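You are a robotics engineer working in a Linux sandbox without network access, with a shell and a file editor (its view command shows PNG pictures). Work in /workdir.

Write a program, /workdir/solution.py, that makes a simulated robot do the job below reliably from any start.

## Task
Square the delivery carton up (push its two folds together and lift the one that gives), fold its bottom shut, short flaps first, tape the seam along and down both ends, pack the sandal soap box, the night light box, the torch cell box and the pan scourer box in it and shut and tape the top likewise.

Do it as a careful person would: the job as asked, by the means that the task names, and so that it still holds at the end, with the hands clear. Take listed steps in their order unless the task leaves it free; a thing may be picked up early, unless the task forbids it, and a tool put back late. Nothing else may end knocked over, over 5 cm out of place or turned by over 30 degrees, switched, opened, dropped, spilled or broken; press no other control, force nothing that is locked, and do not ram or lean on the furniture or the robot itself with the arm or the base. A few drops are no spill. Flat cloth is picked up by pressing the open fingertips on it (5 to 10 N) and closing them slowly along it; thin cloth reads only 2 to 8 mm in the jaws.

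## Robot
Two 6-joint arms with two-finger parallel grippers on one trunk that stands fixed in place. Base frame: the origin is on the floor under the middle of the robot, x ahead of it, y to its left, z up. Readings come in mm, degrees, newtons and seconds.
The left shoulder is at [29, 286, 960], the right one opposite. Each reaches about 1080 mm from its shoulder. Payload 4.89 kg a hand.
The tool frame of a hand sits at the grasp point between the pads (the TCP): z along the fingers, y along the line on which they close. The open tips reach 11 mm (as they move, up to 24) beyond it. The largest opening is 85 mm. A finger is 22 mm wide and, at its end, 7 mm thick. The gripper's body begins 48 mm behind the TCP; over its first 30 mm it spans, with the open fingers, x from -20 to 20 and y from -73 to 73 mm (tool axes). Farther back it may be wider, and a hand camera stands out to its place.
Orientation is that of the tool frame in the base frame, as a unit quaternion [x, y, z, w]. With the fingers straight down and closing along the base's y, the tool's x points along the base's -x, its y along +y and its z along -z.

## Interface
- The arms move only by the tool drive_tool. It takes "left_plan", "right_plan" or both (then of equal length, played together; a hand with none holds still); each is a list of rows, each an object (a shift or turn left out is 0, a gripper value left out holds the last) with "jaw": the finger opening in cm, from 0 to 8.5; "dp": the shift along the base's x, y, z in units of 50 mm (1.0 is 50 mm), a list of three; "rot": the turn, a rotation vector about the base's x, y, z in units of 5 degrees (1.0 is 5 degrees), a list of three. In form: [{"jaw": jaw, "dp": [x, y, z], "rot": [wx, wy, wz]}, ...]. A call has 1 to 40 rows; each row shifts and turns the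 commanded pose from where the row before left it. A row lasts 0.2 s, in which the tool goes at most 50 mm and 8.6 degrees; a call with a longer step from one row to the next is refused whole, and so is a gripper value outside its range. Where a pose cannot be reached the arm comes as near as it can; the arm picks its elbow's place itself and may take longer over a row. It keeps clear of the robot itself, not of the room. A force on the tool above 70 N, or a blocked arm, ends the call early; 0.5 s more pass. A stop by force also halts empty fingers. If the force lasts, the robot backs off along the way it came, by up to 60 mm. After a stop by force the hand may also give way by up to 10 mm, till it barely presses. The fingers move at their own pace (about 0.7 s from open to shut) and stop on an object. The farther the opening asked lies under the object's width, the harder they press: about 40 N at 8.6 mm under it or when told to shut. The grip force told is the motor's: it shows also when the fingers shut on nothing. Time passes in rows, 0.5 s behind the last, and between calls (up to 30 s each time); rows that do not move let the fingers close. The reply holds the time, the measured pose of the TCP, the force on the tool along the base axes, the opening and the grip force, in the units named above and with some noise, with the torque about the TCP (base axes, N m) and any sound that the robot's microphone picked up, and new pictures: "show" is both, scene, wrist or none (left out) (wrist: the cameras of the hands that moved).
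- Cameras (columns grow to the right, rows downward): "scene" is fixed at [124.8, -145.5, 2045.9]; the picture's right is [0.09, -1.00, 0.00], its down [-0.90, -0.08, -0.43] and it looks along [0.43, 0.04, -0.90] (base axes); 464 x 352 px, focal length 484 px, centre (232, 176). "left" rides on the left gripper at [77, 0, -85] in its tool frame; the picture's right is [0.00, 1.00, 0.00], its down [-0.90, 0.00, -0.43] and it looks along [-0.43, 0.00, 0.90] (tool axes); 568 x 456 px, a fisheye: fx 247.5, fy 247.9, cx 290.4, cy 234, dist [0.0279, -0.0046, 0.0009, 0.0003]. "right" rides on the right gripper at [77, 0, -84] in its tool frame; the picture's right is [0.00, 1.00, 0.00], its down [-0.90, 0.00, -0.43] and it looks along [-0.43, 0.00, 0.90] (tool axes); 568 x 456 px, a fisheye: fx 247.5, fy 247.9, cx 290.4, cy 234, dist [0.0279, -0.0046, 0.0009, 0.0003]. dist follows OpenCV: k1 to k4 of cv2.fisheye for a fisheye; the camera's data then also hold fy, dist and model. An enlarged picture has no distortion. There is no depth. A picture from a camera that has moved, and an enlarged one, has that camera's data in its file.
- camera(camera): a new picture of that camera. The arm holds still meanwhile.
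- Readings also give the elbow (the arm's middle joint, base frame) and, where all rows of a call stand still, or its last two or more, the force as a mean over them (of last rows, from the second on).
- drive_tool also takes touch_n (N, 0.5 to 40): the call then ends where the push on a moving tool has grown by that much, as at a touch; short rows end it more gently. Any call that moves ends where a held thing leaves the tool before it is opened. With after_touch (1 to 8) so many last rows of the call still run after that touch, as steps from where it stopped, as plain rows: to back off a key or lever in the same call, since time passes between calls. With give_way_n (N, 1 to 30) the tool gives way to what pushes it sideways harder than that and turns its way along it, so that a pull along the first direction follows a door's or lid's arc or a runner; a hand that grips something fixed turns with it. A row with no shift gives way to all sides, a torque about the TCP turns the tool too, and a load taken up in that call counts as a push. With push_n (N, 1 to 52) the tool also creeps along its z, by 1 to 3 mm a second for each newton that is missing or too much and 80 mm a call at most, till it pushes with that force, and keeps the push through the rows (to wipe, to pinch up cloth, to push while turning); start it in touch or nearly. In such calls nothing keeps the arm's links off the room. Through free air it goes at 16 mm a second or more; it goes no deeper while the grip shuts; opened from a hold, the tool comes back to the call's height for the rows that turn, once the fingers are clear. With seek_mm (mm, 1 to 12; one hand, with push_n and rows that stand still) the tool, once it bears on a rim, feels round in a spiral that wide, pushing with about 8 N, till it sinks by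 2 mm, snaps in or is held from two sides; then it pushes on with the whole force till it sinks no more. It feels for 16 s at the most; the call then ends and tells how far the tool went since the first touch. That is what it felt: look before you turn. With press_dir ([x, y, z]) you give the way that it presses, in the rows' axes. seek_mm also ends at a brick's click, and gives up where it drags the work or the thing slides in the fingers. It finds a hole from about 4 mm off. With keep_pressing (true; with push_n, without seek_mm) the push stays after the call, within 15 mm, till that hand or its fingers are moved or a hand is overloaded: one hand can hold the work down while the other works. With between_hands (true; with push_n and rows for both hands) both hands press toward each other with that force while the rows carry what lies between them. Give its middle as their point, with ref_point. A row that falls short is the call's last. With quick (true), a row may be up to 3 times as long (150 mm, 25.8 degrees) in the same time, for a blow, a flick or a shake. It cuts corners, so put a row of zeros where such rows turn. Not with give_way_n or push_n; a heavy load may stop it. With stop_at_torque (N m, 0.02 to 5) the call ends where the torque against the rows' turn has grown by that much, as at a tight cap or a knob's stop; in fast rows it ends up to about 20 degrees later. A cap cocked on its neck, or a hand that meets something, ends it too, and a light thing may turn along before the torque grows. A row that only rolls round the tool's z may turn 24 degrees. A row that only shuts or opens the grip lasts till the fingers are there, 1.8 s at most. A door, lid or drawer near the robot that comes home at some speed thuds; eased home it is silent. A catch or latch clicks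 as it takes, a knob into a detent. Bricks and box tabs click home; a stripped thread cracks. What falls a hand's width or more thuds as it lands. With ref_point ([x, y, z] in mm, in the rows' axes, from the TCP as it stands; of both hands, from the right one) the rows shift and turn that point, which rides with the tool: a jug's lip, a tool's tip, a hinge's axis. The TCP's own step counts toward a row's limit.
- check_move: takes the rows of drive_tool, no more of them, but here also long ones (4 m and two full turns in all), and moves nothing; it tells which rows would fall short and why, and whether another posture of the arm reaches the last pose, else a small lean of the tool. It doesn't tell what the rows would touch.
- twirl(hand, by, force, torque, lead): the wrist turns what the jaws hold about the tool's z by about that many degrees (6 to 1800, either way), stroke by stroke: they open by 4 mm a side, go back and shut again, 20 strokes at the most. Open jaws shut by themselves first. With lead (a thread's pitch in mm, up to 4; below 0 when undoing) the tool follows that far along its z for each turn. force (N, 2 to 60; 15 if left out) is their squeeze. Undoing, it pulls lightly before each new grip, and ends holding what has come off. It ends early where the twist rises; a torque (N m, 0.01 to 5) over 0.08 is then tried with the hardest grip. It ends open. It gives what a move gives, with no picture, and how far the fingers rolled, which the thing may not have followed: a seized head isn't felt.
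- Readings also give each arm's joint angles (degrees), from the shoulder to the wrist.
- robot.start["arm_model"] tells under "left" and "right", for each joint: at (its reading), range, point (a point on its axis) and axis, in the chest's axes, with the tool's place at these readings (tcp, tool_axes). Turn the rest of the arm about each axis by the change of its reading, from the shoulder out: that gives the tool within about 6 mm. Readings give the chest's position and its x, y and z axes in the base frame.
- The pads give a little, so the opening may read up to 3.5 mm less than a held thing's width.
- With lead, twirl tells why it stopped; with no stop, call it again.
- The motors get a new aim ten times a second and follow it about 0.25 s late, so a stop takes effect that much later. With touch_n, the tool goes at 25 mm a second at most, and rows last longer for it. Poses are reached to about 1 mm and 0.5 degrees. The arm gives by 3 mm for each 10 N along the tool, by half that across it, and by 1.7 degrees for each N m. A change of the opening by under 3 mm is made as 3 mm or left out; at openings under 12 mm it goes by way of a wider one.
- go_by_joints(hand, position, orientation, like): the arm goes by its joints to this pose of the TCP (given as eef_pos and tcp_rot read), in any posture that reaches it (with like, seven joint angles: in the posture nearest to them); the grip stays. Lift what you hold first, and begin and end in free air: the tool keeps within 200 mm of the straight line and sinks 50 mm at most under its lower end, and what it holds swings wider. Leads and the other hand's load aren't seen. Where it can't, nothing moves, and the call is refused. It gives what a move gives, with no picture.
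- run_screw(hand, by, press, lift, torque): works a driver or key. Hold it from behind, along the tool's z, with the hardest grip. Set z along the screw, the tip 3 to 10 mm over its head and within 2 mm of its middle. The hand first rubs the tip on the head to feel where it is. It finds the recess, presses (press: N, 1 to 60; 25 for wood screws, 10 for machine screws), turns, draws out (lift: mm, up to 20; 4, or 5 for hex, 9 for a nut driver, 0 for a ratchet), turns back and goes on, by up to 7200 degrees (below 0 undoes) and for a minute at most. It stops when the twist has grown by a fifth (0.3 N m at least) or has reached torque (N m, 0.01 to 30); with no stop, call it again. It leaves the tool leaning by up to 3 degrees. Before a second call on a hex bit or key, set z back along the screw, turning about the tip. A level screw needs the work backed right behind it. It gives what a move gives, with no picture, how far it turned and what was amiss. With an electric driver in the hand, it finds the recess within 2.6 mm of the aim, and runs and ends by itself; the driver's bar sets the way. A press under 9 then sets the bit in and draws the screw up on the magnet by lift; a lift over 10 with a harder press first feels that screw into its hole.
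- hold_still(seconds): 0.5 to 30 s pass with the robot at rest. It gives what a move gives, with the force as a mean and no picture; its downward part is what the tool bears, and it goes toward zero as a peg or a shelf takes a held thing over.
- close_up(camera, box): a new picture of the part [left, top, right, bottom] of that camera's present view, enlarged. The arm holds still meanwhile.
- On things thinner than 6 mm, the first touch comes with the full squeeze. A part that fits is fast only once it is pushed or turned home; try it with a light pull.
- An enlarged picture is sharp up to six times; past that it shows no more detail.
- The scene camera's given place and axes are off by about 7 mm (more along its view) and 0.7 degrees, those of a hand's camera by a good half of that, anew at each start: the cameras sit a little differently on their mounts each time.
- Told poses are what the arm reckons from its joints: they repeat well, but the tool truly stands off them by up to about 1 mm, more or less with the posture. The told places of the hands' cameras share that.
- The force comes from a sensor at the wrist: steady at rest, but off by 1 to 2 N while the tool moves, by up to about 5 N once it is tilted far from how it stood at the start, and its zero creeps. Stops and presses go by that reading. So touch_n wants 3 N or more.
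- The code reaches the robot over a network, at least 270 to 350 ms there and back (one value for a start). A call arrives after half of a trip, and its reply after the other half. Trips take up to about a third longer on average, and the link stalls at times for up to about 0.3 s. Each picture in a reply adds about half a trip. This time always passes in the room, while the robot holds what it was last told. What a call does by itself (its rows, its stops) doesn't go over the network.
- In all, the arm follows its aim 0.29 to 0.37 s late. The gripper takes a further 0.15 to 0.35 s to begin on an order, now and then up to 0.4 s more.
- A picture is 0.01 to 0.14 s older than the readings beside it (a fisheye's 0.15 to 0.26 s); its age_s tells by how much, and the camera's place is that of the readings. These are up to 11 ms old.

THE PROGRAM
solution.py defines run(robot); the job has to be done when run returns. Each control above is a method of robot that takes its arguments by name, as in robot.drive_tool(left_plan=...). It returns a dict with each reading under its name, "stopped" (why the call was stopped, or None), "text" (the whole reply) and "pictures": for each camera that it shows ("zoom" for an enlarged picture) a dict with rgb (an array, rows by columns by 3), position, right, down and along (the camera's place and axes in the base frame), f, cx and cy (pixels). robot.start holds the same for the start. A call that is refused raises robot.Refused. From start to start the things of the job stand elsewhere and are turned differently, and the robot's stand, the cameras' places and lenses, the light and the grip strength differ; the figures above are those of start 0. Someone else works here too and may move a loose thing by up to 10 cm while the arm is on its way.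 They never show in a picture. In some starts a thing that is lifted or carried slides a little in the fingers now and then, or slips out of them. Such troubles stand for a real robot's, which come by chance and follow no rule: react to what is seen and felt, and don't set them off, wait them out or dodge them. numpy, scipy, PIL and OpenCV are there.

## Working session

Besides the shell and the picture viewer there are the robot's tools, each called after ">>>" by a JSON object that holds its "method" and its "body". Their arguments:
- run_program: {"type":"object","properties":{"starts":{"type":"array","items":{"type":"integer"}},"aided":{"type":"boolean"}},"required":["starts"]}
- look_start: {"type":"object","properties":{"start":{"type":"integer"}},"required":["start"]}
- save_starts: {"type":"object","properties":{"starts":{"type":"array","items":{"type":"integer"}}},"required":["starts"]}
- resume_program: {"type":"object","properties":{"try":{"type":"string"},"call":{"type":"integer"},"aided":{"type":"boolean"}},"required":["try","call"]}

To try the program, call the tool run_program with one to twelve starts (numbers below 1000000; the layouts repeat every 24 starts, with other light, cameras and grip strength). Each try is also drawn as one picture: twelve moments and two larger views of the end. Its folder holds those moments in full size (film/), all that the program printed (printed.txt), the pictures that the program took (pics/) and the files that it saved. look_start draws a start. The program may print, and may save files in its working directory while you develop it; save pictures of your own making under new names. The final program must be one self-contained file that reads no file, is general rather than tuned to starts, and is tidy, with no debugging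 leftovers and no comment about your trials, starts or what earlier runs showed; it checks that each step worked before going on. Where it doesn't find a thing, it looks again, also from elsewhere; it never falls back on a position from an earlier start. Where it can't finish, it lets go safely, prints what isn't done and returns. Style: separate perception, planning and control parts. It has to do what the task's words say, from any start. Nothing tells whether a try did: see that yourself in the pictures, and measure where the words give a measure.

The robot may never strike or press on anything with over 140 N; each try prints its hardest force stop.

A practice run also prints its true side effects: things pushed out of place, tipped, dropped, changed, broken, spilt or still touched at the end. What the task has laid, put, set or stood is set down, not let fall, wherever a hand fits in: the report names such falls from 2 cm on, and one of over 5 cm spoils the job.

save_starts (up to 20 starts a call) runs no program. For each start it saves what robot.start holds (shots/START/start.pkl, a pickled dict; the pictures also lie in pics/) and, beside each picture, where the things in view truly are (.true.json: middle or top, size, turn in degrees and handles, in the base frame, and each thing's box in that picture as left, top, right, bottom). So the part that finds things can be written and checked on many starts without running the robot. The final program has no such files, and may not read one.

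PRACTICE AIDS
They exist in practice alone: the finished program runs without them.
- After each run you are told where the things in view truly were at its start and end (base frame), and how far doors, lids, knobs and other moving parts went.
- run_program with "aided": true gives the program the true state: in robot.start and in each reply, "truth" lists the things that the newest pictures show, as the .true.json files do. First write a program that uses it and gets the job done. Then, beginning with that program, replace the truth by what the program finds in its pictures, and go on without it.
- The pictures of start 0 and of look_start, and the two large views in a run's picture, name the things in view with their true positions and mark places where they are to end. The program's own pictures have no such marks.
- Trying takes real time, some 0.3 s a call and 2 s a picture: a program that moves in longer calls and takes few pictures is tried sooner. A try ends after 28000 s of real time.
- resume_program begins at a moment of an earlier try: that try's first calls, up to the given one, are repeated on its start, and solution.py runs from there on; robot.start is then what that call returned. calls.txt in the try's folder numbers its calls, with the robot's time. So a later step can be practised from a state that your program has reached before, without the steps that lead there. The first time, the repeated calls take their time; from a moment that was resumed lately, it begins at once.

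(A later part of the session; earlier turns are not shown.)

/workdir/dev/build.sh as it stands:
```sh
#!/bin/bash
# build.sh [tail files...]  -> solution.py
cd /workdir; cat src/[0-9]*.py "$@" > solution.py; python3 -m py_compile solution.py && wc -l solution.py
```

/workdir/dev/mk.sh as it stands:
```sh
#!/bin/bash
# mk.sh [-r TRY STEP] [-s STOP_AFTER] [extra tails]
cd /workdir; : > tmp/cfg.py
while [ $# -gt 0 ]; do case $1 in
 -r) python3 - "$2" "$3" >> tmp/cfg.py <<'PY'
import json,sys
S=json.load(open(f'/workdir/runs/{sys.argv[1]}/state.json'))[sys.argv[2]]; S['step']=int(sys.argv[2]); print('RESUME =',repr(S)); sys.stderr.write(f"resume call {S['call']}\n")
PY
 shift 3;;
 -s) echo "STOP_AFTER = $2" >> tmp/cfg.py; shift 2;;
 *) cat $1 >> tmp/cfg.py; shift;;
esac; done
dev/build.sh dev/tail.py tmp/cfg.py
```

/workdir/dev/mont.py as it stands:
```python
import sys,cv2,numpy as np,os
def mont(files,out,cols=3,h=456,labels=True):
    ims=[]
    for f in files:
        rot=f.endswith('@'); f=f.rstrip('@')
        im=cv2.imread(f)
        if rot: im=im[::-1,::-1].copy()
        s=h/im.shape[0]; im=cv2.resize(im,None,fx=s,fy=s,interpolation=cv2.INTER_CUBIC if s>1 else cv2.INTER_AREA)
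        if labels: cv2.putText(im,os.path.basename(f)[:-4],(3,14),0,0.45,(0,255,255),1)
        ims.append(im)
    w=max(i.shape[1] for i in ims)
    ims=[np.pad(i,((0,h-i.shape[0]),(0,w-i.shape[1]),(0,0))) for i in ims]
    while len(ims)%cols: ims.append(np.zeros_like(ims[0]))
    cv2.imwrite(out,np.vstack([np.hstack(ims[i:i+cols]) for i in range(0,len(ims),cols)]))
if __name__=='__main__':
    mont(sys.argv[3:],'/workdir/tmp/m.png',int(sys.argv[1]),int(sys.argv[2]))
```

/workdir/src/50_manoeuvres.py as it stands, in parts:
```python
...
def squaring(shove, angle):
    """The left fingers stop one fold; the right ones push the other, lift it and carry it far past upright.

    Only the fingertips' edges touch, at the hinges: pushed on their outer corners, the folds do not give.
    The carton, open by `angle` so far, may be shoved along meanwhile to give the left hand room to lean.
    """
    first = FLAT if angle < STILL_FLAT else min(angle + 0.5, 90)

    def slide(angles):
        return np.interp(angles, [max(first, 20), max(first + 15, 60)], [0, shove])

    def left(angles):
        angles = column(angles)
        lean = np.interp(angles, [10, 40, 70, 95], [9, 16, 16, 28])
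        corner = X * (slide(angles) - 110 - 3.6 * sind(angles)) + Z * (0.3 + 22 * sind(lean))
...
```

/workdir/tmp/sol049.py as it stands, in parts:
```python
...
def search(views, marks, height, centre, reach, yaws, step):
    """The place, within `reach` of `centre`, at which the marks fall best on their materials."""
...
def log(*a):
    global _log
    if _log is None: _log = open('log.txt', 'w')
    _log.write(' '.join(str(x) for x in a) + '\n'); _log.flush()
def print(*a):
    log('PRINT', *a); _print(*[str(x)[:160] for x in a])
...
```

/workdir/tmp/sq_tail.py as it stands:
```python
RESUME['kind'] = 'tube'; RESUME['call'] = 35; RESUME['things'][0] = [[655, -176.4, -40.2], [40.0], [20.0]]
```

>>> {"method": "resume_program", "body": {"try": "052_start72", "call": 35}}

```text
start 72: the program ran to its end; ended at 279 s after 45 calls; force stops 0; side effects: none; picture: runs/056_start72/film.png
truly, at the start (base frame, mm): delivery carton middle [710.0, -222.0, 742.0], turned -40.0 degrees; sandal soap box middle [697.0, 136.0, 760.0], turned 84.0 degrees; delivery carton inside top [681.0, -256.0, 818.0], turned -40.0 degrees; night light box middle [619.0, 140.0, 762.0], turned 79.0 degrees; torch cell box middle [543.0, 160.0, 758.0], turned 83.0 degrees; pan scourer box middle [465.0, 165.0, 763.0], turned 78.0 degrees; picking tray middle [581.0, 150.0, 747.0], turned 81.0 degrees; delivery carton left bottom flap middle [628.0, -264.0, 748.0], turned to 0.0 degrees (shut 90.0, open 0.0); delivery carton front bottom flap middle [653.0, -289.0, 742.0], turned to 0.0 degrees (shut 90.0, open 0.0); delivery carton left wall middle [683.0, -199.0, 748.0], turned to 2.0 degrees (shut 90.0, open 0.0); delivery carton back bottom flap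 middle [767.0, -386.0, 751.0], turned to 0.0 degrees (shut 90.0, open 0.0); delivery carton left top flap middle [738.0, -134.0, 748.0], turned to 0.0 degrees (shut 90.0, open 0.0); delivery carton back wall middle [824.0, -319.0, 751.0], turned to 178.0 degrees (shut 90.0, open 0.0); delivery carton front top flap middle [768.0, -154.0, 742.0], turned to 0.0 degrees (shut 90.0, open 0.0); carton leaflet middle [993.0, -66.0, 873.0], turned -56.0 degrees; delivery carton back top flap middle [882.0, -251.0, 751.0], turned to 0.0 degrees (shut 90.0, open 0.0)
truly, at the end (base frame, mm): sandal soap box middle [697.0, 136.0, 760.0], turned 84.0 degrees; night light box middle [619.0, 140.0, 762.0], turned 79.0 degrees; torch cell box middle [543.0, 160.0, 758.0], turned 83.0 degrees; pan scourer box middle [465.0, 165.0, 763.0], turned 78.0 degrees; delivery carton back bottom flap middle [607.0, -251.0, 895.0], turned to 0.1 degrees (shut 90.0, open 0.0); delivery carton back wall middle [664.0, -183.0, 895.0], turned to 92.2 degrees (shut 90.0, open 0.0); delivery carton back top flap middle [722.0, -115.0, 895.0], turned to 0.1 degrees (shut 90.0, open 0.0); delivery carton left bottom flap middle [522.0, -174.0, 819.0], turned to -0.0 degrees (shut 90.0, open 0.0); delivery carton left wall middle [577.0, -109.0, 819.0], turned to 87.8 degrees (shut 90.0, open 0.0); delivery carton left top flap middle [631.0, -44.0, 819.0], turned to -0.0 degrees (shut 90.0, open 0.0); delivery carton right bottom flap middle [693.0, -318.0, 818.0], turned to -0.0 degrees (shut 90.0, open 0.0); delivery carton front bottom flap middle [603.0, -247.0, 742.0], turned to 0.1 degrees (shut 90.0, open 0.0); delivery carton right wall middle [748.0, -253.0, 819.0], turned to 87.8 degrees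 (shut 90.0, open 0.0); delivery carton right top flap middle [802.0, -188.0, 818.0], turned to -0.0 degrees (shut 90.0, open 0.0); delivery carton front top flap middle [717.0, -112.0, 742.0], turned to 0.0 degrees (shut 90.0, open 0.0); picking tray middle [581.0, 150.0, 747.0], turned 81.0 degrees
truly, parts that move: delivery carton left bottom flap turns from 90 (shut) to 0 (open) degrees: 0 at the start, 0 to 0 on the way, -0 at the end; delivery carton front bottom flap turns from 90 (shut) to 0 (open) degrees: 0 at the start, 0 to 0.1 on the way, 0.1 at the end; delivery carton left wall turns from 90 (shut) to 0 (open) degrees: 2 at the start, 2 to 135 on the way, 87.8 at the end; delivery carton back bottom flap turns from 90 (shut) to 0 (open) degrees: 0 at the start, 0 to 0.1 on the way, 0.1 at the end; delivery carton left top flap turns from 90 (shut) to 0 (open) degrees: 0 at the start, 0 to 0 on the way, -0 at the end; delivery carton back wall turns from 90 (shut) to 0 (open) degrees: 178 at the start, 45 to 178 on the way, 92.2 at the end; delivery carton front top flap turns from 90 (shut) to 0 (open) degrees: 0 at the start, 0 to 0 on the way, 0 at the end; delivery carton back top flap turns from 90 (shut) to 0 (open) degrees: 0 at the start, 0 to 0.1 on the way, 0.1 at the end
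Could not square the carton up: the fingers do not hold the lifted fold down
Could not square the carton up: the fingers do not hold the lifted fold down
```

```bash
cd /workdir && grep "square_up\|locate carton\|PRINT" runs/056_start72/log.txt | cut -c1-190
```

```text
    locate carton [ 655.3 -176.7  -40.2   39.9] share 0.94 moved 0.5 spread [0.4 0.4 0.2 0.2] 
    locate carton [ 656.6 -177.   -40.3   40.3] share 0.85 moved 1.4 spread [0.5 0.5 0.2 0.2] 
  42 t140 square_up:1969 r18 L[542.7 -81.5 762. ] F[-0.2 -0.4  1.2] w60/0 R[ 847.5 -339.6  874.6] F[-0.1  0.5  0.2] w60/0 
  43 t143 square_up:1973 r9 L[558.  -94.2 762. ] F[-0.4  0.2  0.8] w60/0 R[ 831.8 -325.7  855.6] F[ 0.1 -0.1  0.1] w60/0 
  44 t150 square_up:1974 r31 L[555.1 -91.8 762.8] F[-0.3  0.7  1.1] w60/0 R[ 737.9 -245.8  903.6] F[ 0.2  0.4 -0.1] w60/0 
  45 t154 square_up:1977 r16 L[558.4 -94.4 761.6] F[0.1 1.1 0.6] w60/0 R[ 831.1 -324.3  855.2] F[0.4 0.5 0.1] w60/0 
PRINT Could not square the carton up: the fingers do not hold the lifted fold down
    locate carton [ 655.3 -176.2  -40.3   36.8] share 0.96 moved 0.9 spread [0.3 0.4 0.2 0.3] 
    locate carton [ 656.9 -177.4  -40.3   37.6] share 0.86 moved 2.0 spread [0.5 0.5 0.2 0.2] 
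  56 t185 square_up:1969 r18 L[542.5 -81.5 761.4] F[-0.4  0.1  0.3] w60/0 R[ 853.1 -343.6  867.3] F[-0.1 -0.1  0.2] w60/0 
  57 t187 square_up:1973 r9 L[558.3 -93.9 761.9] F[-0.6  0.3  0.4] w60/0 R[ 836.  -330.   851.2] F[ 0.5 -0.1  0.2] w60/0 
  58 t194 square_up:1974 r31 L[555.2 -91.6 762.4] F[-0.1  1.   1.1] w60/0 R[ 737.9 -247.2  904.7] F[0.  0.3 0.1] w60/0 
  59 t199 square_up:1977 r17 L[557.6 -94.1 761.9] F[0.2 1.3 1. ] w60/0 R[ 834.9 -329.   850.1] F[0.  0.2 0.6] w60/0 
PRINT Could not square the carton up: the fingers do not hold the lifted fold down
    locate carton [ 655.2 -176.1  -40.3   34.3] share 0.98 moved 0.7 spread [0.3 0.3 0.2 0.3] 
    locate carton [ 656.8 -177.4  -40.3   35.1] share 0.88 moved 2.0 spread [0.5 0.5 0.2 0.2] 
  70 t229 square_up:1969 r18 L[542.4 -81.3 760.9] F[ 0.3 -0.6  0.8] w60/0 R[ 855.4 -346.2  860.4] F[0.3 0.3 0.4] w60/0 
  71 t232 square_up:1973 r9 L[556.8 -92.5 761.2] F[-2.7  3.7  0.2] w60/1 R[ 840.2 -333.7  847.3] F[ 5.3 -4.8  5.2] w60/2 
  72 t240 square_up:1974 r31 L[553.8 -90.4 762.4] F[-2.1  2.8 -0.7] w60/0 R[ 738.  -246.5  911.7] F[-0.5 -1.1 16.1] w62/6 
  73 t244 square_up:1979 r14 L[507.5 -52.6 931.4] F[ 0.2 -0.2  0.8] w60/0 
  74 t248 square_up:1980 r20 R[ 663.6 -182.6  872.5] F[ 3.6 -2.2 10.2] w60/2 
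  75 t269 square_up:1981 r0 L[507.7 -52.7 932. ] F[ 0.3 -0.2  0.6] w60/0 R[ 663.1 -182.3  872.5] F[ 1.9 -1.1 10.7] w60/2 
  76 t271 square_up:1982 r21 R[ 680.2 -198.   887.3] F[0.1 0.7 1.4] w59/0 stopped in row 4 (right hand): the held thing left the tool; the comma
  77 t275 square_up:1982 r18 R[ 781.  -282.3  982. ] F[-0.5  0.1  0.1] w59/0 
    locate carton [ 659.6 -178.5  -40.    88. ] share 0.92 moved 1.9 spread [0.4 0.4 0.2 0.2] 
```

```bash
cd /workdir && sed -i 's/min(angle + 0.5, 90)/min(angle - 0.5, 90)/' src/50_manoeuvres.py && dev/mk.sh -r 052_start72 2 -s 2 tmp/sq_tail.py; sed -n 500,680p runs/052_start72/log.txt | grep -v " cam \|locate\|confirm" | cut -c1-170 | sed -n 18,75p
```

```text
2555 solution.py
  334 t1073 new:2486 r11 R[ 720.2 -226.5  992. ] F[ 4.8 -3.2 -4.5] w22/25 heard: rip 
      roller at [113.7   0.   60.4] lean 4 want 7.5 felt 5.8 offset [0. 0. 0.]
  335 t1074 new:2486 r4 R[ 718.5 -225.5  992.6] F[ 5.7 -3.8 -4.1] w22/25 
      roller at [113.7   0.   60.4] lean 4 want 7.5 felt 6.9 offset [-2.  0.  0.]
  336 t1078 new:2486 r13 R[ 698.5 -208.4 1024.6] F[ 5.4 -4.8 -5.5] w22/26 heard: rip, rip 
      roller at [113.7   0.   93.4] lean 12 want 7.5 felt 7.2 offset [-2.  0.  0.]
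  337 t1083 new:2486 r19 R[ 672.7 -186.4 1050.3] F[ 1.7 -0.9  8. ] w22/25 heard: rip 
      roller at [ 90.    0.  105.4] lean 14 want 9.0 felt 12.5 offset [-2.  0.  0.]
  338 t1084 new:2486 r4 R[ 672.5 -186.4 1050.4] F[ 1.5 -0.4  6.2] w22/24 
      roller at [ 90.    0.  105.4] lean 14 want 9.0 felt 10.7 offset [-2.   0.   1.3]
  339 t1086 new:2486 r4 R[ 672.3 -186.3 1050.5] F[ 1.5 -0.2  4.4] w22/25 
      roller at [ 90.    0.  105.4] lean 14 want 9.0 felt 8.9 offset [-2.   0.   1.9]
  340 t1089 new:2486 r10 R[ 654.7 -170.6 1050.9] F[ 1.5 -0.8  8.1] w22/25 heard: rip, rip 
      roller at [ 35.    0.  105.4] lean 5 want 11.0 felt 12.7 offset [-2.   0.   1.9]
  341 t1091 new:2486 r4 R[ 654.6 -170.2 1050.9] F[ 1.3 -1.   5.6] w22/25 
      roller at [ 35.    0.  105.4] lean 5 want 11.0 felt 10.2 offset [-2.   0.   2.5]
  342 t1092 lay_tape:2310 r10 L[554.3 -84.2 887.9] F[ 1.3  0.5 -0.7] w85/0 stopped in row 4 (left hand): the held thing left the tool; the comman
  343 t1095 lay_tape:2310 r7 L[518.2 -53.1 968.4] F[ 1.2  0.6 -0.8] w85/0 
  344 t1100 travel:1756 r24 L[ 430.4  329.2 1179.2] F[ 0.9 -0.9 -1.5] w85/0 R[ 654.8 -170.  1050.8] F[ 0.2  0.9 -4.5] w22/24 
  345 t1107 new:2486 r29 R[ 550.5  -81.9 1043.6] F[1. 0. 5.] w22/25 heard: rip, rip, rip 
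      roller at [-35.    0.  105.4] lean 25 want 11.0 felt 9.5 offset [-2.   0.   2.5]
  346 t1115 new:2486 r32 R[447.    6.  997.4] F[ 1.5 -0.7  2.4] w22/25 heard: rip, rip, rip 
      roller at [-90.    0.  105.4] lean 52 want 10.0 felt 6.7 offset [-2.   0.   2.5]
  347 t1116 new:2486 r4 R[446.4   6.3 996. ] F[0.1 1.1 6.4] w22/25 
      roller at [-90.    0.  105.4] lean 52 want 10.0 felt 10.7 offset [-2.   0.   0.1]
  348 t1122 travel:1756 r26 L[ 701.7 -128.2  940.8] F[ 1.1  1.2 -0.7] w20/0 R[446.6   6.2 995.8] F[0.5 0.7 5.9] w22/25 
  349 t1125 lay_tape:2318 r10 L[ 701.7 -127.7  870.5] F[ 0.5  0.9 -0.7] w20/0 
  350 t1127 lay_tape:2319 r4 L[ 701.3 -127.8  868.8] F[-0.5  1.   5.5] w20/0 
  351 t1129 lay_tape:2319 r4 L[ 701.4 -127.7  868.5] F[-1.6  1.8 13.8] w20/1 
  352 t1130 lay_tape:2319 r4 L[ 701.5 -127.6  868.3] F[-2.8  2.1 21.2] w21/2 
  353 t1133 lay_tape:2319 r3 L[ 701.5 -127.5  868.1] F[-4.2  2.4 23.5] w21/3 
  354 t1139 new:2486 r28 R[428.6  22.  979.5] F[ 0.7  0.8 -4.5] w23/25 heard: rip, rip stopped in row 26 (left hand): the held thing left the tool; the comma
  355 t1141 new:2486 r4 R[429.3  21.3 981.1] F[-3.   3.5 -4.5] w23/25 
      roller at [-113.7    0.    91.4] lean 52 want 8.5 felt 5.3 offset [-2.   0.   0.1]
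  356 t1143 new:2486 r4 R[431.1  19.5 981.8] F[-3.1  4.2 -3.6] w23/25 
      roller at [-113.7    0.    91.4] lean 52 want 8.5 felt 5.8 offset [0.7 0.  0.1]
  357 t1144 new:2486 r4 R[433.3  18.  981.8] F[-2.7  3.5 -4.3] w23/24 
      roller at [-113.7    0.    91.4] lean 52 want 8.5 felt 5.1 offset [2.9 0.  0.1]
  358 t1146 new:2486 r4 R[435.6  16.5 981.5] F[-2.6  3.1 -4.6] w23/25 
      roller at [-113.7    0.    91.4] lean 52 want 8.5 felt 4.7 offset [5.7 0.  0.1]
  359 t1148 new:2486 r5 R[438.1  14.3 981.7] F[-2.4  3.  -4.7] w23/24 
      roller at [-113.7    0.    91.4] lean 52 want 8.5 felt 4.5 offset [8.8 0.  0.1]
  360 t1150 new:2486 r5 R[439.8  12.3 981.8] F[-3.5  3.9 -4.5] w23/25 
      roller at [-113.7    0.    91.4] lean 52 want 8.5 felt 5.9 offset [12.1  0.   0.1]
  361 t1152 new:2486 r4 R[441.8  11.1 981.6] F[-3.3  3.7 -4.4] w23/25 
      roller at [-113.7    0.    91.4] lean 52 want 8.5 felt 5.7 offset [14.2  0.   0.1]
  362 t1154 new:2486 r8 R[441.2  11.  965.9] F[-2.3  3.8 -3.8] w23/25 heard: rip 
      roller at [-113.7    0.    75.4] lean 52 want 8.5 felt 5.0 offset [14.2  0.   0.1]
  363 t1156 new:2486 r4 R[444.6   9.1 966.2] F[-2.2  3.2 -4.3] w23/25 
      roller at [-113.7    0.    75.4] lean 52 want 8.5 felt 4.5 offset [17.1  0.   0.1]
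  364 t1158 new:2486 r5 R[446.9   7.  966.2] F[-2.5  2.7 -4.7] w23/24 
      roller at [-113.7    0.    75.4] lean 52 want 8.5 felt 4.4 offset [20.4  0.   0.1]
PRINT Could not tape the top: the roller does not meet the carton where it should
  365 t1160 note_fall:1741 r0 L[ 703.2 -128.3  868.8] F[ 2.3 -0.2  2.2] w19/0 R[446.9   7.  966.2] F[-2.5  2.6 -4.6] w23/25 
  366 t1162 back_off:1870 r4 L[ 703.1 -128.3  887.3] F[ 0.9  0.6 -1.5] w19/0 R[447.7   6.2 985.6] F[-0.5  0.9 -4.1] w23/25 
  367 t1165 back_off:1870 r5 L[ 703.4 -128.2  927.5] F[ 1.   0.1 -1.1] w19/0 R[ 448.2    5.5 1025.4] F[ 1.2  0.4 -4.8] w22/24 
  368 t1168 back_off:1870 r6 L[ 703.4 -128.3  988. ] F[-0.1  0.6 -1.3] w19/0 R[ 448.4    6.1 1085.5] F[ 1.1  0.6 -4.3] w22/25 heard: snap 
  369 t1177 travel:1756 r40 L[ 430.1  329.2 1178.3] F[ 1.9 -0.7 -1.2] w19/0 R[ 806.5 -140.3 1026.2] F[ 0.5  0.4 -4.4] w22/25 resume call 16
```

>>> {"method": "resume_program", "body": {"try": "052_start72", "call": 35}}

```text
start 72: the program ran to its end; ended at 190 s after 17 calls; force stops 0; side effects: none; picture: runs/057_start72/film.png
truly, at the start (base frame, mm): delivery carton middle [710.0, -222.0, 742.0], turned -40.0 degrees; sandal soap box middle [697.0, 136.0, 760.0], turned 84.0 degrees; delivery carton inside top [681.0, -256.0, 818.0], turned -40.0 degrees; night light box middle [619.0, 140.0, 762.0], turned 79.0 degrees; torch cell box middle [543.0, 160.0, 758.0], turned 83.0 degrees; pan scourer box middle [465.0, 165.0, 763.0], turned 78.0 degrees; picking tray middle [581.0, 150.0, 747.0], turned 81.0 degrees; delivery carton left bottom flap middle [628.0, -264.0, 748.0], turned to 0.0 degrees (shut 90.0, open 0.0); delivery carton front bottom flap middle [653.0, -289.0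, 742.0], turned to 0.0 degrees (shut 90.0, open 0.0); delivery carton left wall middle [683.0, -199.0, 748.0], turned to 2.0 degrees (shut 90.0, open 0.0); delivery carton back bottom flap middle [767.0, -386.0, 751.0], turned to 0.0 degrees (shut 90.0, open 0.0); delivery carton left top flap middle [738.0, -134.0, 748.0], turned to 0.0 degrees (shut 90.0, open 0.0); delivery carton back wall middle [824.0, -319.0, 751.0], turned to 178.0 degrees (shut 90.0, open 0.0); delivery carton front top flap middle [768.0, -154.0, 742.0], turned to 0.0 degrees (shut 90.0, open 0.0); carton leaflet middle [993.0, -66.0, 873.0], turned -56.0 degrees; delivery carton back top flap middle [882.0, -251.0, 751.0], turned to 0.0 degrees (shut 90.0, open 0.0)
truly, at the end (base frame, mm): sandal soap box middle [697.0, 136.0, 760.0], turned 84.0 degrees; night light box middle [619.0, 140.0, 762.0], turned 79.0 degrees; torch cell box middle [543.0, 160.0, 758.0], turned 83.0 degrees; pan scourer box middle [465.0, 165.0, 763.0], turned 78.0 degrees; delivery carton back bottom flap middle [607.0, -252.0, 895.0], turned to 0.0 degrees (shut 90.0, open 0.0); delivery carton back wall middle [665.0, -184.0, 895.0], turned to 92.0 degrees (shut 90.0, open 0.0); delivery carton back top flap middle [722.0, -116.0, 895.0], turned to 0.1 degrees (shut 90.0, open 0.0); delivery carton left bottom flap middle [522.0, -175.0, 819.0], turned to -0.0 degrees (shut 90.0, open 0.0); delivery carton left wall middle [577.0, -110.0, 819.0], turned to 88.0 degrees (shut 90.0, open 0.0); delivery carton left top flap middle [632.0, -46.0, 819.0], turned to -0.0 degrees (shut 90.0, open 0.0); delivery carton right bottom flap middle [693.0, -320.0, 818.0], turned to -0.0 degrees (shut 90.0, open 0.0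); delivery carton front bottom flap middle [603.0, -249.0, 742.0], turned to 0.1 degrees (shut 90.0, open 0.0); delivery carton right wall middle [748.0, -255.0, 819.0], turned to 88.0 degrees (shut 90.0, open 0.0); delivery carton right top flap middle [803.0, -190.0, 818.0], turned to -0.0 degrees (shut 90.0, open 0.0); delivery carton front top flap middle [718.0, -113.0, 742.0], turned to 0.0 degrees (shut 90.0, open 0.0); picking tray middle [581.0, 150.0, 747.0], turned 81.0 degrees
truly, parts that move: delivery carton left bottom flap turns from 90 (shut) to 0 (open) degrees: 0 at the start, 0 to 0 on the way, -0 at the end; delivery carton front bottom flap turns from 90 (shut) to 0 (open) degrees: 0 at the start, 0 to 0.1 on the way, 0.1 at the end; delivery carton left wall turns from 90 (shut) to 0 (open) degrees: 2 at the start, 2 to 135 on the way, 88 at the end; delivery carton back bottom flap turns from 90 (shut) to 0 (open) degrees: 0 at the start, 0 to 0 on the way, 0 at the end; delivery carton left top flap turns from 90 (shut) to 0 (open) degrees: 0 at the start, 0 to 0 on the way, -0 at the end; delivery carton back wall turns from 90 (shut) to 0 (open) degrees: 178 at the start, 45 to 178 on the way, 92 at the end; delivery carton front top flap turns from 90 (shut) to 0 (open) degrees: 0 at the start, 0 to 0 on the way, 0 at the end; delivery carton back top flap turns from 90 (shut) to 0 (open) degrees: 0 at the start, 0 to 0.1 on the way, 0.1 at the end
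```

```bash
cd /workdir; sed -n '/def lay_tape/,/^    # ---- pack/p' src/70_job.py | head -90; cat src/60_control.py
```

```text
    def lay_tape(self, unloaded_at_end):
        """Returns whether the roller kept pressing, and the tape stayed whole, all the way."""
        arms, carton, track = self.arms, self.scene.carton, roller_track(self.rim)
        grip = self.held["right"].grip
        self.approach(carton, lambda: tape_start_options(self.rim, grip))
        grip = self.check_gun()
        plan = self.choose(carton, tape_start_options(self.rim, grip))
        frame, unloaded = self.scene.pose(carton), arms.force("left")
        arms.move(plan.phases["hold"], 10, settle=2)
        arms.press_down("left", 22, unloaded)
        arms.move(plan.phases["ready"], 15, settle=4)
        roller = Roller(arms, frame, grip, (arms.force("right"), unloaded_at_end))
        arms.sounds = ""
        roller.roll(track["press"])
        forces = [roller.roll(track[leg]) for leg in ("up", "onto", "near third")]
        arms.move(plan.phases["let go"], 15)
        self.assume_flaps(90, 90)
        self.travel({}, keep=["right"])
        forces += [roller.roll(track[leg]) for leg in ("middle third", "far third")]

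        plan = self.choose(carton, tape_end_options(self.rim, grip))
        self.travel(dict(left=plan.phases["hover"]["left"][0]), plan.jaws, keep=["right"])
        unloaded = arms.force("left")
        arms.move(plan.phases["hold"], 10, settle=2)
        arms.press_down("left", 25, unloaded)
        roller.roll(track["over"], 4)
        forces.append(roller.roll(track["half down"], 4))
        whole, arms.sounds = "snap" not in arms.sounds, ""
        forces.append(roller.roll(track["down"], 4))
        for tip in CUT_TIPS:
            if "snap" not in arms.sounds:
                roller.roll(track["cut", tip], correct=False)
        arms.nudge(6, right=-25 * frame[:3, 0])
        arms.move(plan.phases["away"], 15)
        arms.move(plan.phases["let go"], 15)
        return whole and min(forces) > 4

    # ---- packing ----
# ======================================================================================
# Control: the arms' moves
# ======================================================================================
def rows_between(a, b, step):
    """How many rows of at most `step` mm, and a turn to match, lead from one pose to another."""
    move, rotvec = difference(a, b)
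    return max(np.linalg.norm(move) / step, np.linalg.norm(rotvec) / np.clip(step / 4, 3, 8.2))


class Arms:
    """Drives both tools along lists of poses and keeps the latest readings."""

    def __init__(self, robot):
        self.robot, self.reply = robot, robot.start
        self.aim = {hand: self.measured(hand) for hand in HANDS}
        self.jaw = {hand: 85.0 for hand in HANDS}
        self.carrying = set()
        self.sounds = ""

    def measured(self, hand):
        pose = shift(self.reply[f"{hand}_eef_pos"])
        pose[:3, :3] = Rotation.from_quat(self.reply[f"{hand}_tcp_rot"]).as_matrix()
        return pose

    def force(self, hand):
        return np.array(self.reply[f"{hand}_ft_force"], float)

    def width(self, hand):
        return self.reply[f"{hand}_width"]

    def grips(self, hand):
        return self.reply[f"{hand}_finger_force"] > 5 and self.width(hand) > 12

    def picture(self, camera):
        return self.robot.camera(camera=camera)["pictures"][camera]

    def wait(self, seconds):
        self.reply = self.robot.hold_still(seconds=seconds)

    def set_jaws(self, **jaws):
        self.jaw.update(jaws)
        self.move({hand: self.aim[hand][None] for hand in jaws}, settle=2)

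    def nudge(self, step=10, touch=None, **shifts):
        return self.move({hand: moved(self.aim[hand][None], by) for hand, by in shifts.items()}, step, touch, settle=2)

    def move(self, paths, step=25, touch=None, settle=0):
        """Take the hands through their poses, in step with each other. Returns whether a touch ended it."""
        rows, goal_of_row = {hand: [] for hand in paths}, []
        for k in range(max(map(len, paths.values()))):
            goals = {hand: path[min(k, len(path) - 1)] for hand, path in paths.items()}
            count = max(1, math.ceil(max(rows_between(self.aim[hand], goals[hand], step) for hand in paths)))
            for hand, goal in goals.items():
                move, rotvec = difference(self.aim[hand], goal)
                rows[hand] += [self._row(hand, move / count, rotvec / count)] * count
            self.aim.update(goals)
            goal_of_row += [k] * count
        for hand in paths:
            rows[hand] += [self._row(hand, 0 * Z, 0 * Z)] * settle
        goal_of_row += goal_of_row[-1:] * settle
        for first in range(0, len(goal_of_row), 40):
            stop = self._drive({hand: plan[first:first + 40] for hand, plan in rows.items()}, touch)
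            if stop and "held thing left" in stop:
                row, hand = re.search(r"row (\d+) \((\w+) hand", stop).groups()
                if hand in self.carrying:
                    raise Slipped(f"what the {hand} hand held has slipped out")
                k = goal_of_row[min(first + int(row), len(goal_of_row)) - 1]
                return self.move({hand: path[min(k, len(path) - 1):] for hand, path in paths.items()}, step, touch, settle)
            if stop and touch and "changed by" in stop:
                return True
            if stop:
                raise Failed(stop)
        for hand in paths:
            if rows_between(self.aim[hand], self.measured(hand), 30) > 1:
                self.forget_aims()
                raise Failed(f"the {hand} hand did not get where it was sent")
        return False

    def glide(self, paths, step):
        """Follow a dense way through free air in as few rows as its speed allows."""
        kept, last = [], 0
        for k in range(1, len(paths["left"])):
            if k - 1 > last and max(rows_between(path[last], path[k], step) for path in paths.values()) > 1:
                last = k - 1
                kept.append(last)
        self.move({hand: path[kept + [-1]] for hand, path in paths.items()}, step, settle=2)

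    def forget_aims(self, hands=HANDS):
        """Go on from where the tools are, as the robot does after a stop."""
        self.aim.update({hand: self.measured(hand) for hand in hands})

    def press_down(self, hand, force, unloaded):
        """Lower a hand until it presses with about `force`; `unloaded` is the reading in free air. Returns how far it went."""
        top = self.aim[hand][2, 3]
        for _ in range(8):
            missing = force - (self.force(hand) - unloaded)[2]
            if missing < 3:
                return top - self.aim[hand][2, 3]
            self.nudge(3, **{hand: -Z * min(missing / 3, 5)})
        raise Failed(f"the {hand} hand finds nothing firm to press on")

    def _row(self, hand, move, rotvec):
        return {"jaw": float(self.jaw[hand]) / 10, "dp": (move / 50).tolist(), "rot": (rotvec / 5).tolist()}

    def _drive(self, rows, touch):
        options = {"touch_n": touch} if touch else {}
        self.reply = self.robot.drive_tool(**{f"{hand}_plan": plan for hand, plan in rows.items()}, **options)
        self.sounds += " ".join(re.findall(r"heard:.*", self.reply["text"]))
        stop = self.reply["stopped"] or " ".join(re.findall(r".*out of reach.*", self.reply["text"]))
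        if stop:
            self.forget_aims()
        return stop


class Roller:
    """Rolls the gun along legs of its track, pressed on with a steady force.

    The arm is a spring, much softer across the gun than along it, so the roller is sent that much too deep.
    What the force readings show to be amiss is kept as an offset for the legs that follow.
    """
    GIVE_ALONG, GIVE_ACROSS, SAG = 0.45, 1.5, 5.0

    def __init__(self, arms, frame, grip, unloaded):
        """`unloaded` holds the force readings in free air at the first and at the last lean."""
        self.arms, self.frame, self.grip, self.unloaded = arms, frame, grip, unloaded
        self.offset, self.opening = np.zeros(3), arms.width("right")

    def _drive(self, leg, step):
        """Returns the force at the leg's end, and by how much the arm gives there for each newton."""
        along = leaning(leg.leans - 10, X)
        across = np.cross(-Y, along)
        give = sum(softness * axis * dot(axis, leg.normals)[:, None]
                   for softness, axis in ((self.GIVE_ALONG, along), (self.GIVE_ACROSS, across)))
        sag = self.SAG * across * (sind(leg.leans) - sind(START_LEAN))
        poses = gun_poses(leg._replace(points=leg.points + self.offset - leg.forces * give + sag), self.grip)
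        self.arms.move(dict(right=self.frame @ poses), step, settle=3)
        share = (leg.leans[-1, 0] - START_LEAN) / (END_LEAN - START_LEAN)
        load = (self.arms.force("right") - (1 - share) * self.unloaded[0] - share * self.unloaded[1]) @ self.frame[:3, :3]
        normal = leg.normals[-1]
        lodged = max(abs(load @ np.cross(Y, normal)) - 5, 0)  # a roller that drags behind a step must be eased too
        return load @ normal + 2 * lodged, give[-1] @ normal

    def roll(self, leg, step=6, correct=True):
        """Roll one leg and, at its end, set the force right. Returns the force with which it arrived."""
        felt, give = self._drive(leg, step)
        on_arrival = felt
        for _ in range(6 * correct):
            excess = felt - leg.forces[-1, 0]
            prised = self.arms.width("right") > self.opening + 0.8  # pressed harder, the gun would turn in the fingers
            if abs(excess) < 0.15 * leg.forces[-1, 0] or (prised and -3 < excess < 0):
                break
            self.offset += leg.normals[-1] * np.clip(0.8 * excess * give, -5, 5)
            if np.linalg.norm(self.offset) > 22 or self.arms.width("right") > 27:
                raise Failed("the roller does not meet the carton where it should")
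            felt, give = self._drive(Leg(*(part[-1:] for part in leg)), 3)
        return on_arrival
```

```bash
cd /workdir && sed -n '/^def roller_track/,/^def box_/p' src/50_manoeuvres.py | head -110; sed -n '/    def tape(self/,/def lay_tape/p' src/70_job.py; grep -h "stopped in row" runs/04[2-9]*/log.txt runs/052*/log.txt | grep "held thing" | sed -E 's/^ *[0-9]+ t[0-9]+ ([a-z_]+):.*\((left|right) hand.*/\1 \2/' | sort | uniq -c; grep -l "new:.*(left hand): the held" runs/0[345]*/log.txt
```

```text
def roller_track(rim):
    """The roller's way up one end wall, along the seam and down the other, in legs.

    The long flaps end short of the walls, so each edge is a pair of steps. The roller climbs them only
    when it trails, and would lodge between them on its way down if it were pressed on there.
    """
    end, flap_end, top = HALF_LENGTH + CARD / 2, HALF_LENGTH - 5.3, rim + CARD / 2
    stations = {  # x, depth under the top, the normal's angle, the gun's lean and the force
        "press": [(end, TAIL, 0, START_LEAN, 7.5)],
        "up": [(end, 12, 0, 12, 7.5)],
        "onto": [(end, 5, 0, 14, 7.5), (end, 5, 45, 14, 8), (flap_end, 0, 35, 14, 8), (flap_end, 0, 90, 14, 5.5), (90, 0, 90, 14, 9)],
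        "near third": [(35, 0, 90, 5, 11)],
        "middle third": [(-35, 0, 90, 25, 11)],
        "far third": [(-90, 0, 90, END_LEAN, 10)],
        "over": [(-flap_end, 0, 90, END_LEAN, 9), (-flap_end, 0, 110, END_LEAN, 6), (-end, 3, 135, END_LEAN, -4),
                 (-end, 7, 180, END_LEAN, -3), (-end, 9, 180, END_LEAN, 8.5), (-end, 14, 180, END_LEAN, 8.5)],
        "half down": [(-end, 30, 180, END_LEAN, 8.5)],
        "down": [(-end, TAIL, 180, END_LEAN, 8.5)]}
    for tip in CUT_TIPS:
        stations["cut", tip] = [(-end - 0.35 * tip, TAIL - 0.2 * tip, 180, BLADE_LEAN - tip, 8.5)]
    track, last = {}, stations["press"][0]
    for name, goals in stations.items():
        rows = [last]
        for goal in goals:
            rows.append(np.linspace(last, goal, 2 + int(np.max(abs(np.subtract(goal, last)) / [20, 20, 15, 4, 20])))[1:])
            last = goal
        x, depth, angle, lean, force = np.vstack(rows).T[..., None]
        track[name] = Leg(X * x + Z * (top - depth), X * cosd(angle) + Z * sind(angle), lean, force)
    return track


def gun_poses(leg, grip, stand_off=0.0):
    """Tool poses that hold the roller `stand_off` away from a leg of its track."""
    centres = leg.points + leg.normals * (ROLLER_RADIUS + stand_off)
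    return pose_of(centres, leaning(leg.leans, X), -Y) @ shift(-GUN_ROLLER) @ grip


def tape_start_options(rim, grip):
    """The left fingers hold both long flaps down ahead of the gun, which tapes up its end wall and a third of the seam."""
    track, options = roller_track(rim), []
    start = gun_poses(track["press"], grip, 30)[:1]
    for ahead, lean, camera in itertools.product((75, 95), (20, 35), (1, -1)):
        def straddle(heights):
            point = -ahead * X + Z * (rim + CARD / 2 + 11 * sind(lean) + column(heights))
            return fingertip(point, leaning(lean, X), camera * X, 85)
        options.append(Manoeuvre({"hover": dict(left=straddle(110), right=moved(start, [10, 0, 70])),
                                  "hold": dict(left=straddle([45, 0])), "ready": dict(right=start),
                                  "roll": dict(right=np.vstack([gun_poses(track[leg], grip) for leg in ("press", "onto", "near third")])),
                                  "let go": dict(left=moved(straddle(0), [0, 0, 25], [-50, 0, 110]))},
                                 dict(left=85, right=22), dict(right=load_of(GUN_BALLS, grip))))
    return options


def tape_middle_options(rim, grip):
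    """The gun runs on alone."""
    middle, far = (dict(right=gun_poses(roller_track(rim)[leg], grip)) for leg in ("middle third", "far third"))
    return [Manoeuvre({"middle third": middle, "far third": far}, dict(right=22), dict(right=load_of(GUN_BALLS, grip)))]


def tape_end_options(rim, grip):
    """The left fingers press on the taped top, behind the gun, while it runs down the far wall and cuts."""
    track, options = roller_track(rim), []
    edge = gun_poses(track["far third"], grip)[-1:]
    cut = gun_poses(track["cut", CUT_TIPS[-1]], grip)
    for spot, lean, azimuth in itertools.product(((70, 50, 0), (25, 50, 0)), (20, 40), (60, 95, 130, 165)):
        def press(heights):
            point = spot + Z * (rim + CARD / 2 + 11 * sind(lean) + column(heights))
            return fingertip(point, leaning(lean, -heading(azimuth)), heading(azimuth), 20)
        options.append(Manoeuvre({"hover": dict(left=press(70), right=edge), "hold": dict(left=press([15, 0])),
                                  "roll": dict(right=np.vstack([gun_poses(track["down"], grip), cut])),
                                  "away": dict(right=moved(cut, [-30, 0, 5], [-50, 0, 100])),
                                  "let go": dict(left=press([25, 80]))},
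                                 dict(left=20, right=22), dict(right=load_of(GUN_BALLS, grip))))
    return options


# ---- the boxes ----
CARTON_FLOOR = 7.2
# Where each box is let go in the carton: along its x, and how high. The short flaps must swing far
# down past them, so the flattest box is pushed on to the end wall and the last one lies on top.
SLOTS = {TORCH_CELLS.name: (39, CARTON_FLOOR), SOAP.name: (-37.5, CARTON_FLOOR), NIGHT_LIGHT.name: (24, CARTON_FLOOR),
         SCOURER.name: (2, CARTON_FLOOR + NIGHT_LIGHT.size[2])}
PUSHED_TO = 84.0


def box_grip(goods, camera=1):
      8 back_off left
    176 carry left
     55 carry right
     99 lay_tape left
      4 make_room right
      1 new left
      2 pick_box left
      1 pick_box right
      1 square_up left
     23 square_up right
      2 travel left
      7 travel right
runs/052_start72/log.txt
```

```bash
cd /workdir && cat > dev/holdstat.py <<'EOF'
import re,glob,sys,numpy as np
for f in sorted(glob.glob(f'/workdir/runs/{sys.argv[1]}*/log.txt')):
    T=open(f.replace('log.txt','texts.txt')).read()
    LF={int(n):eval(v) for n,v in re.findall(r'--- (\d+) .*?left_ft_force: (\[.*?\])',T,re.S)}
    L=open(f).read().split('\n'); out=[]
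    for i,l in enumerate(L):
        if l.startswith('== ') and 'tape the' in l: out.append('|')
        if 'roller at' in l:
            n=int(L[i-1].split()[0]); x=float(re.search(r'\[ *([-\d.]+)',l).group(1))
            if n in LF and (x>30 or x<-100): out.append(f"{'s' if x>0 else ''}{LF[n][2]:.0f}")
    print(f.split('/')[-2][4:],*out)
EOF
python3 dev/holdstat.py 052; python3 dev/mont.py 2 700 runs/052_start72/film/11_1388s.png $(ls runs/052_start72/pics/*.png | tail -1)
```

```text
start72 | s20 s20 s19 s19 22 22 22 22 | s20 s21 s20 s20 2 | s19 s19 s18 s18 22 22 22 22
start73 | s20 s20 s19 s19 s19 22 23 23 23 | s20 s20 s19 s20 26 26 26 26
start74 | s21 s21 s20 s20 22 22 22 22 | s22 s22 s22 s21 24 24 24 24
start75 | s23 s23 s22 s22 21 22 21 21 | s21 s21 s21 s21 | s21 s21 s21 s21 24 24 23 23
start76 | s20 s20 s19 s19 s19 22 23 23 22 | s21 s21 s20 s20 23 22 22 22
start77 | s21 s21 s20 s20 24 24 24 24 | s22 s22 s21 s21 24 24 24 24
start78 | s21 s21 s19 s20 s19 22 22 22 22 | s22 s22 s22 s22 22 22 22 22
start79 | s23 s23 s22 s22 22 22 22 22 | s19 s19 s18 s19 22 22 22 22 |
start80 | s20 s20 s19 s19 22 22 22 22 | s21 s21 s20 s20 20 20 20 20
start81 | s20 s20 s20 s20 22 22 | s19 s19 s18 s18 22 22 23 22
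start82 | s20 s21 s20 s20 22 22 22 21 | s22 s22 s21 s21 22 22 22 22
start83 | s20 s21 s19 s19 25 24 25 24 | s20 s20 s20 s20 s20 24 25 25 25
```

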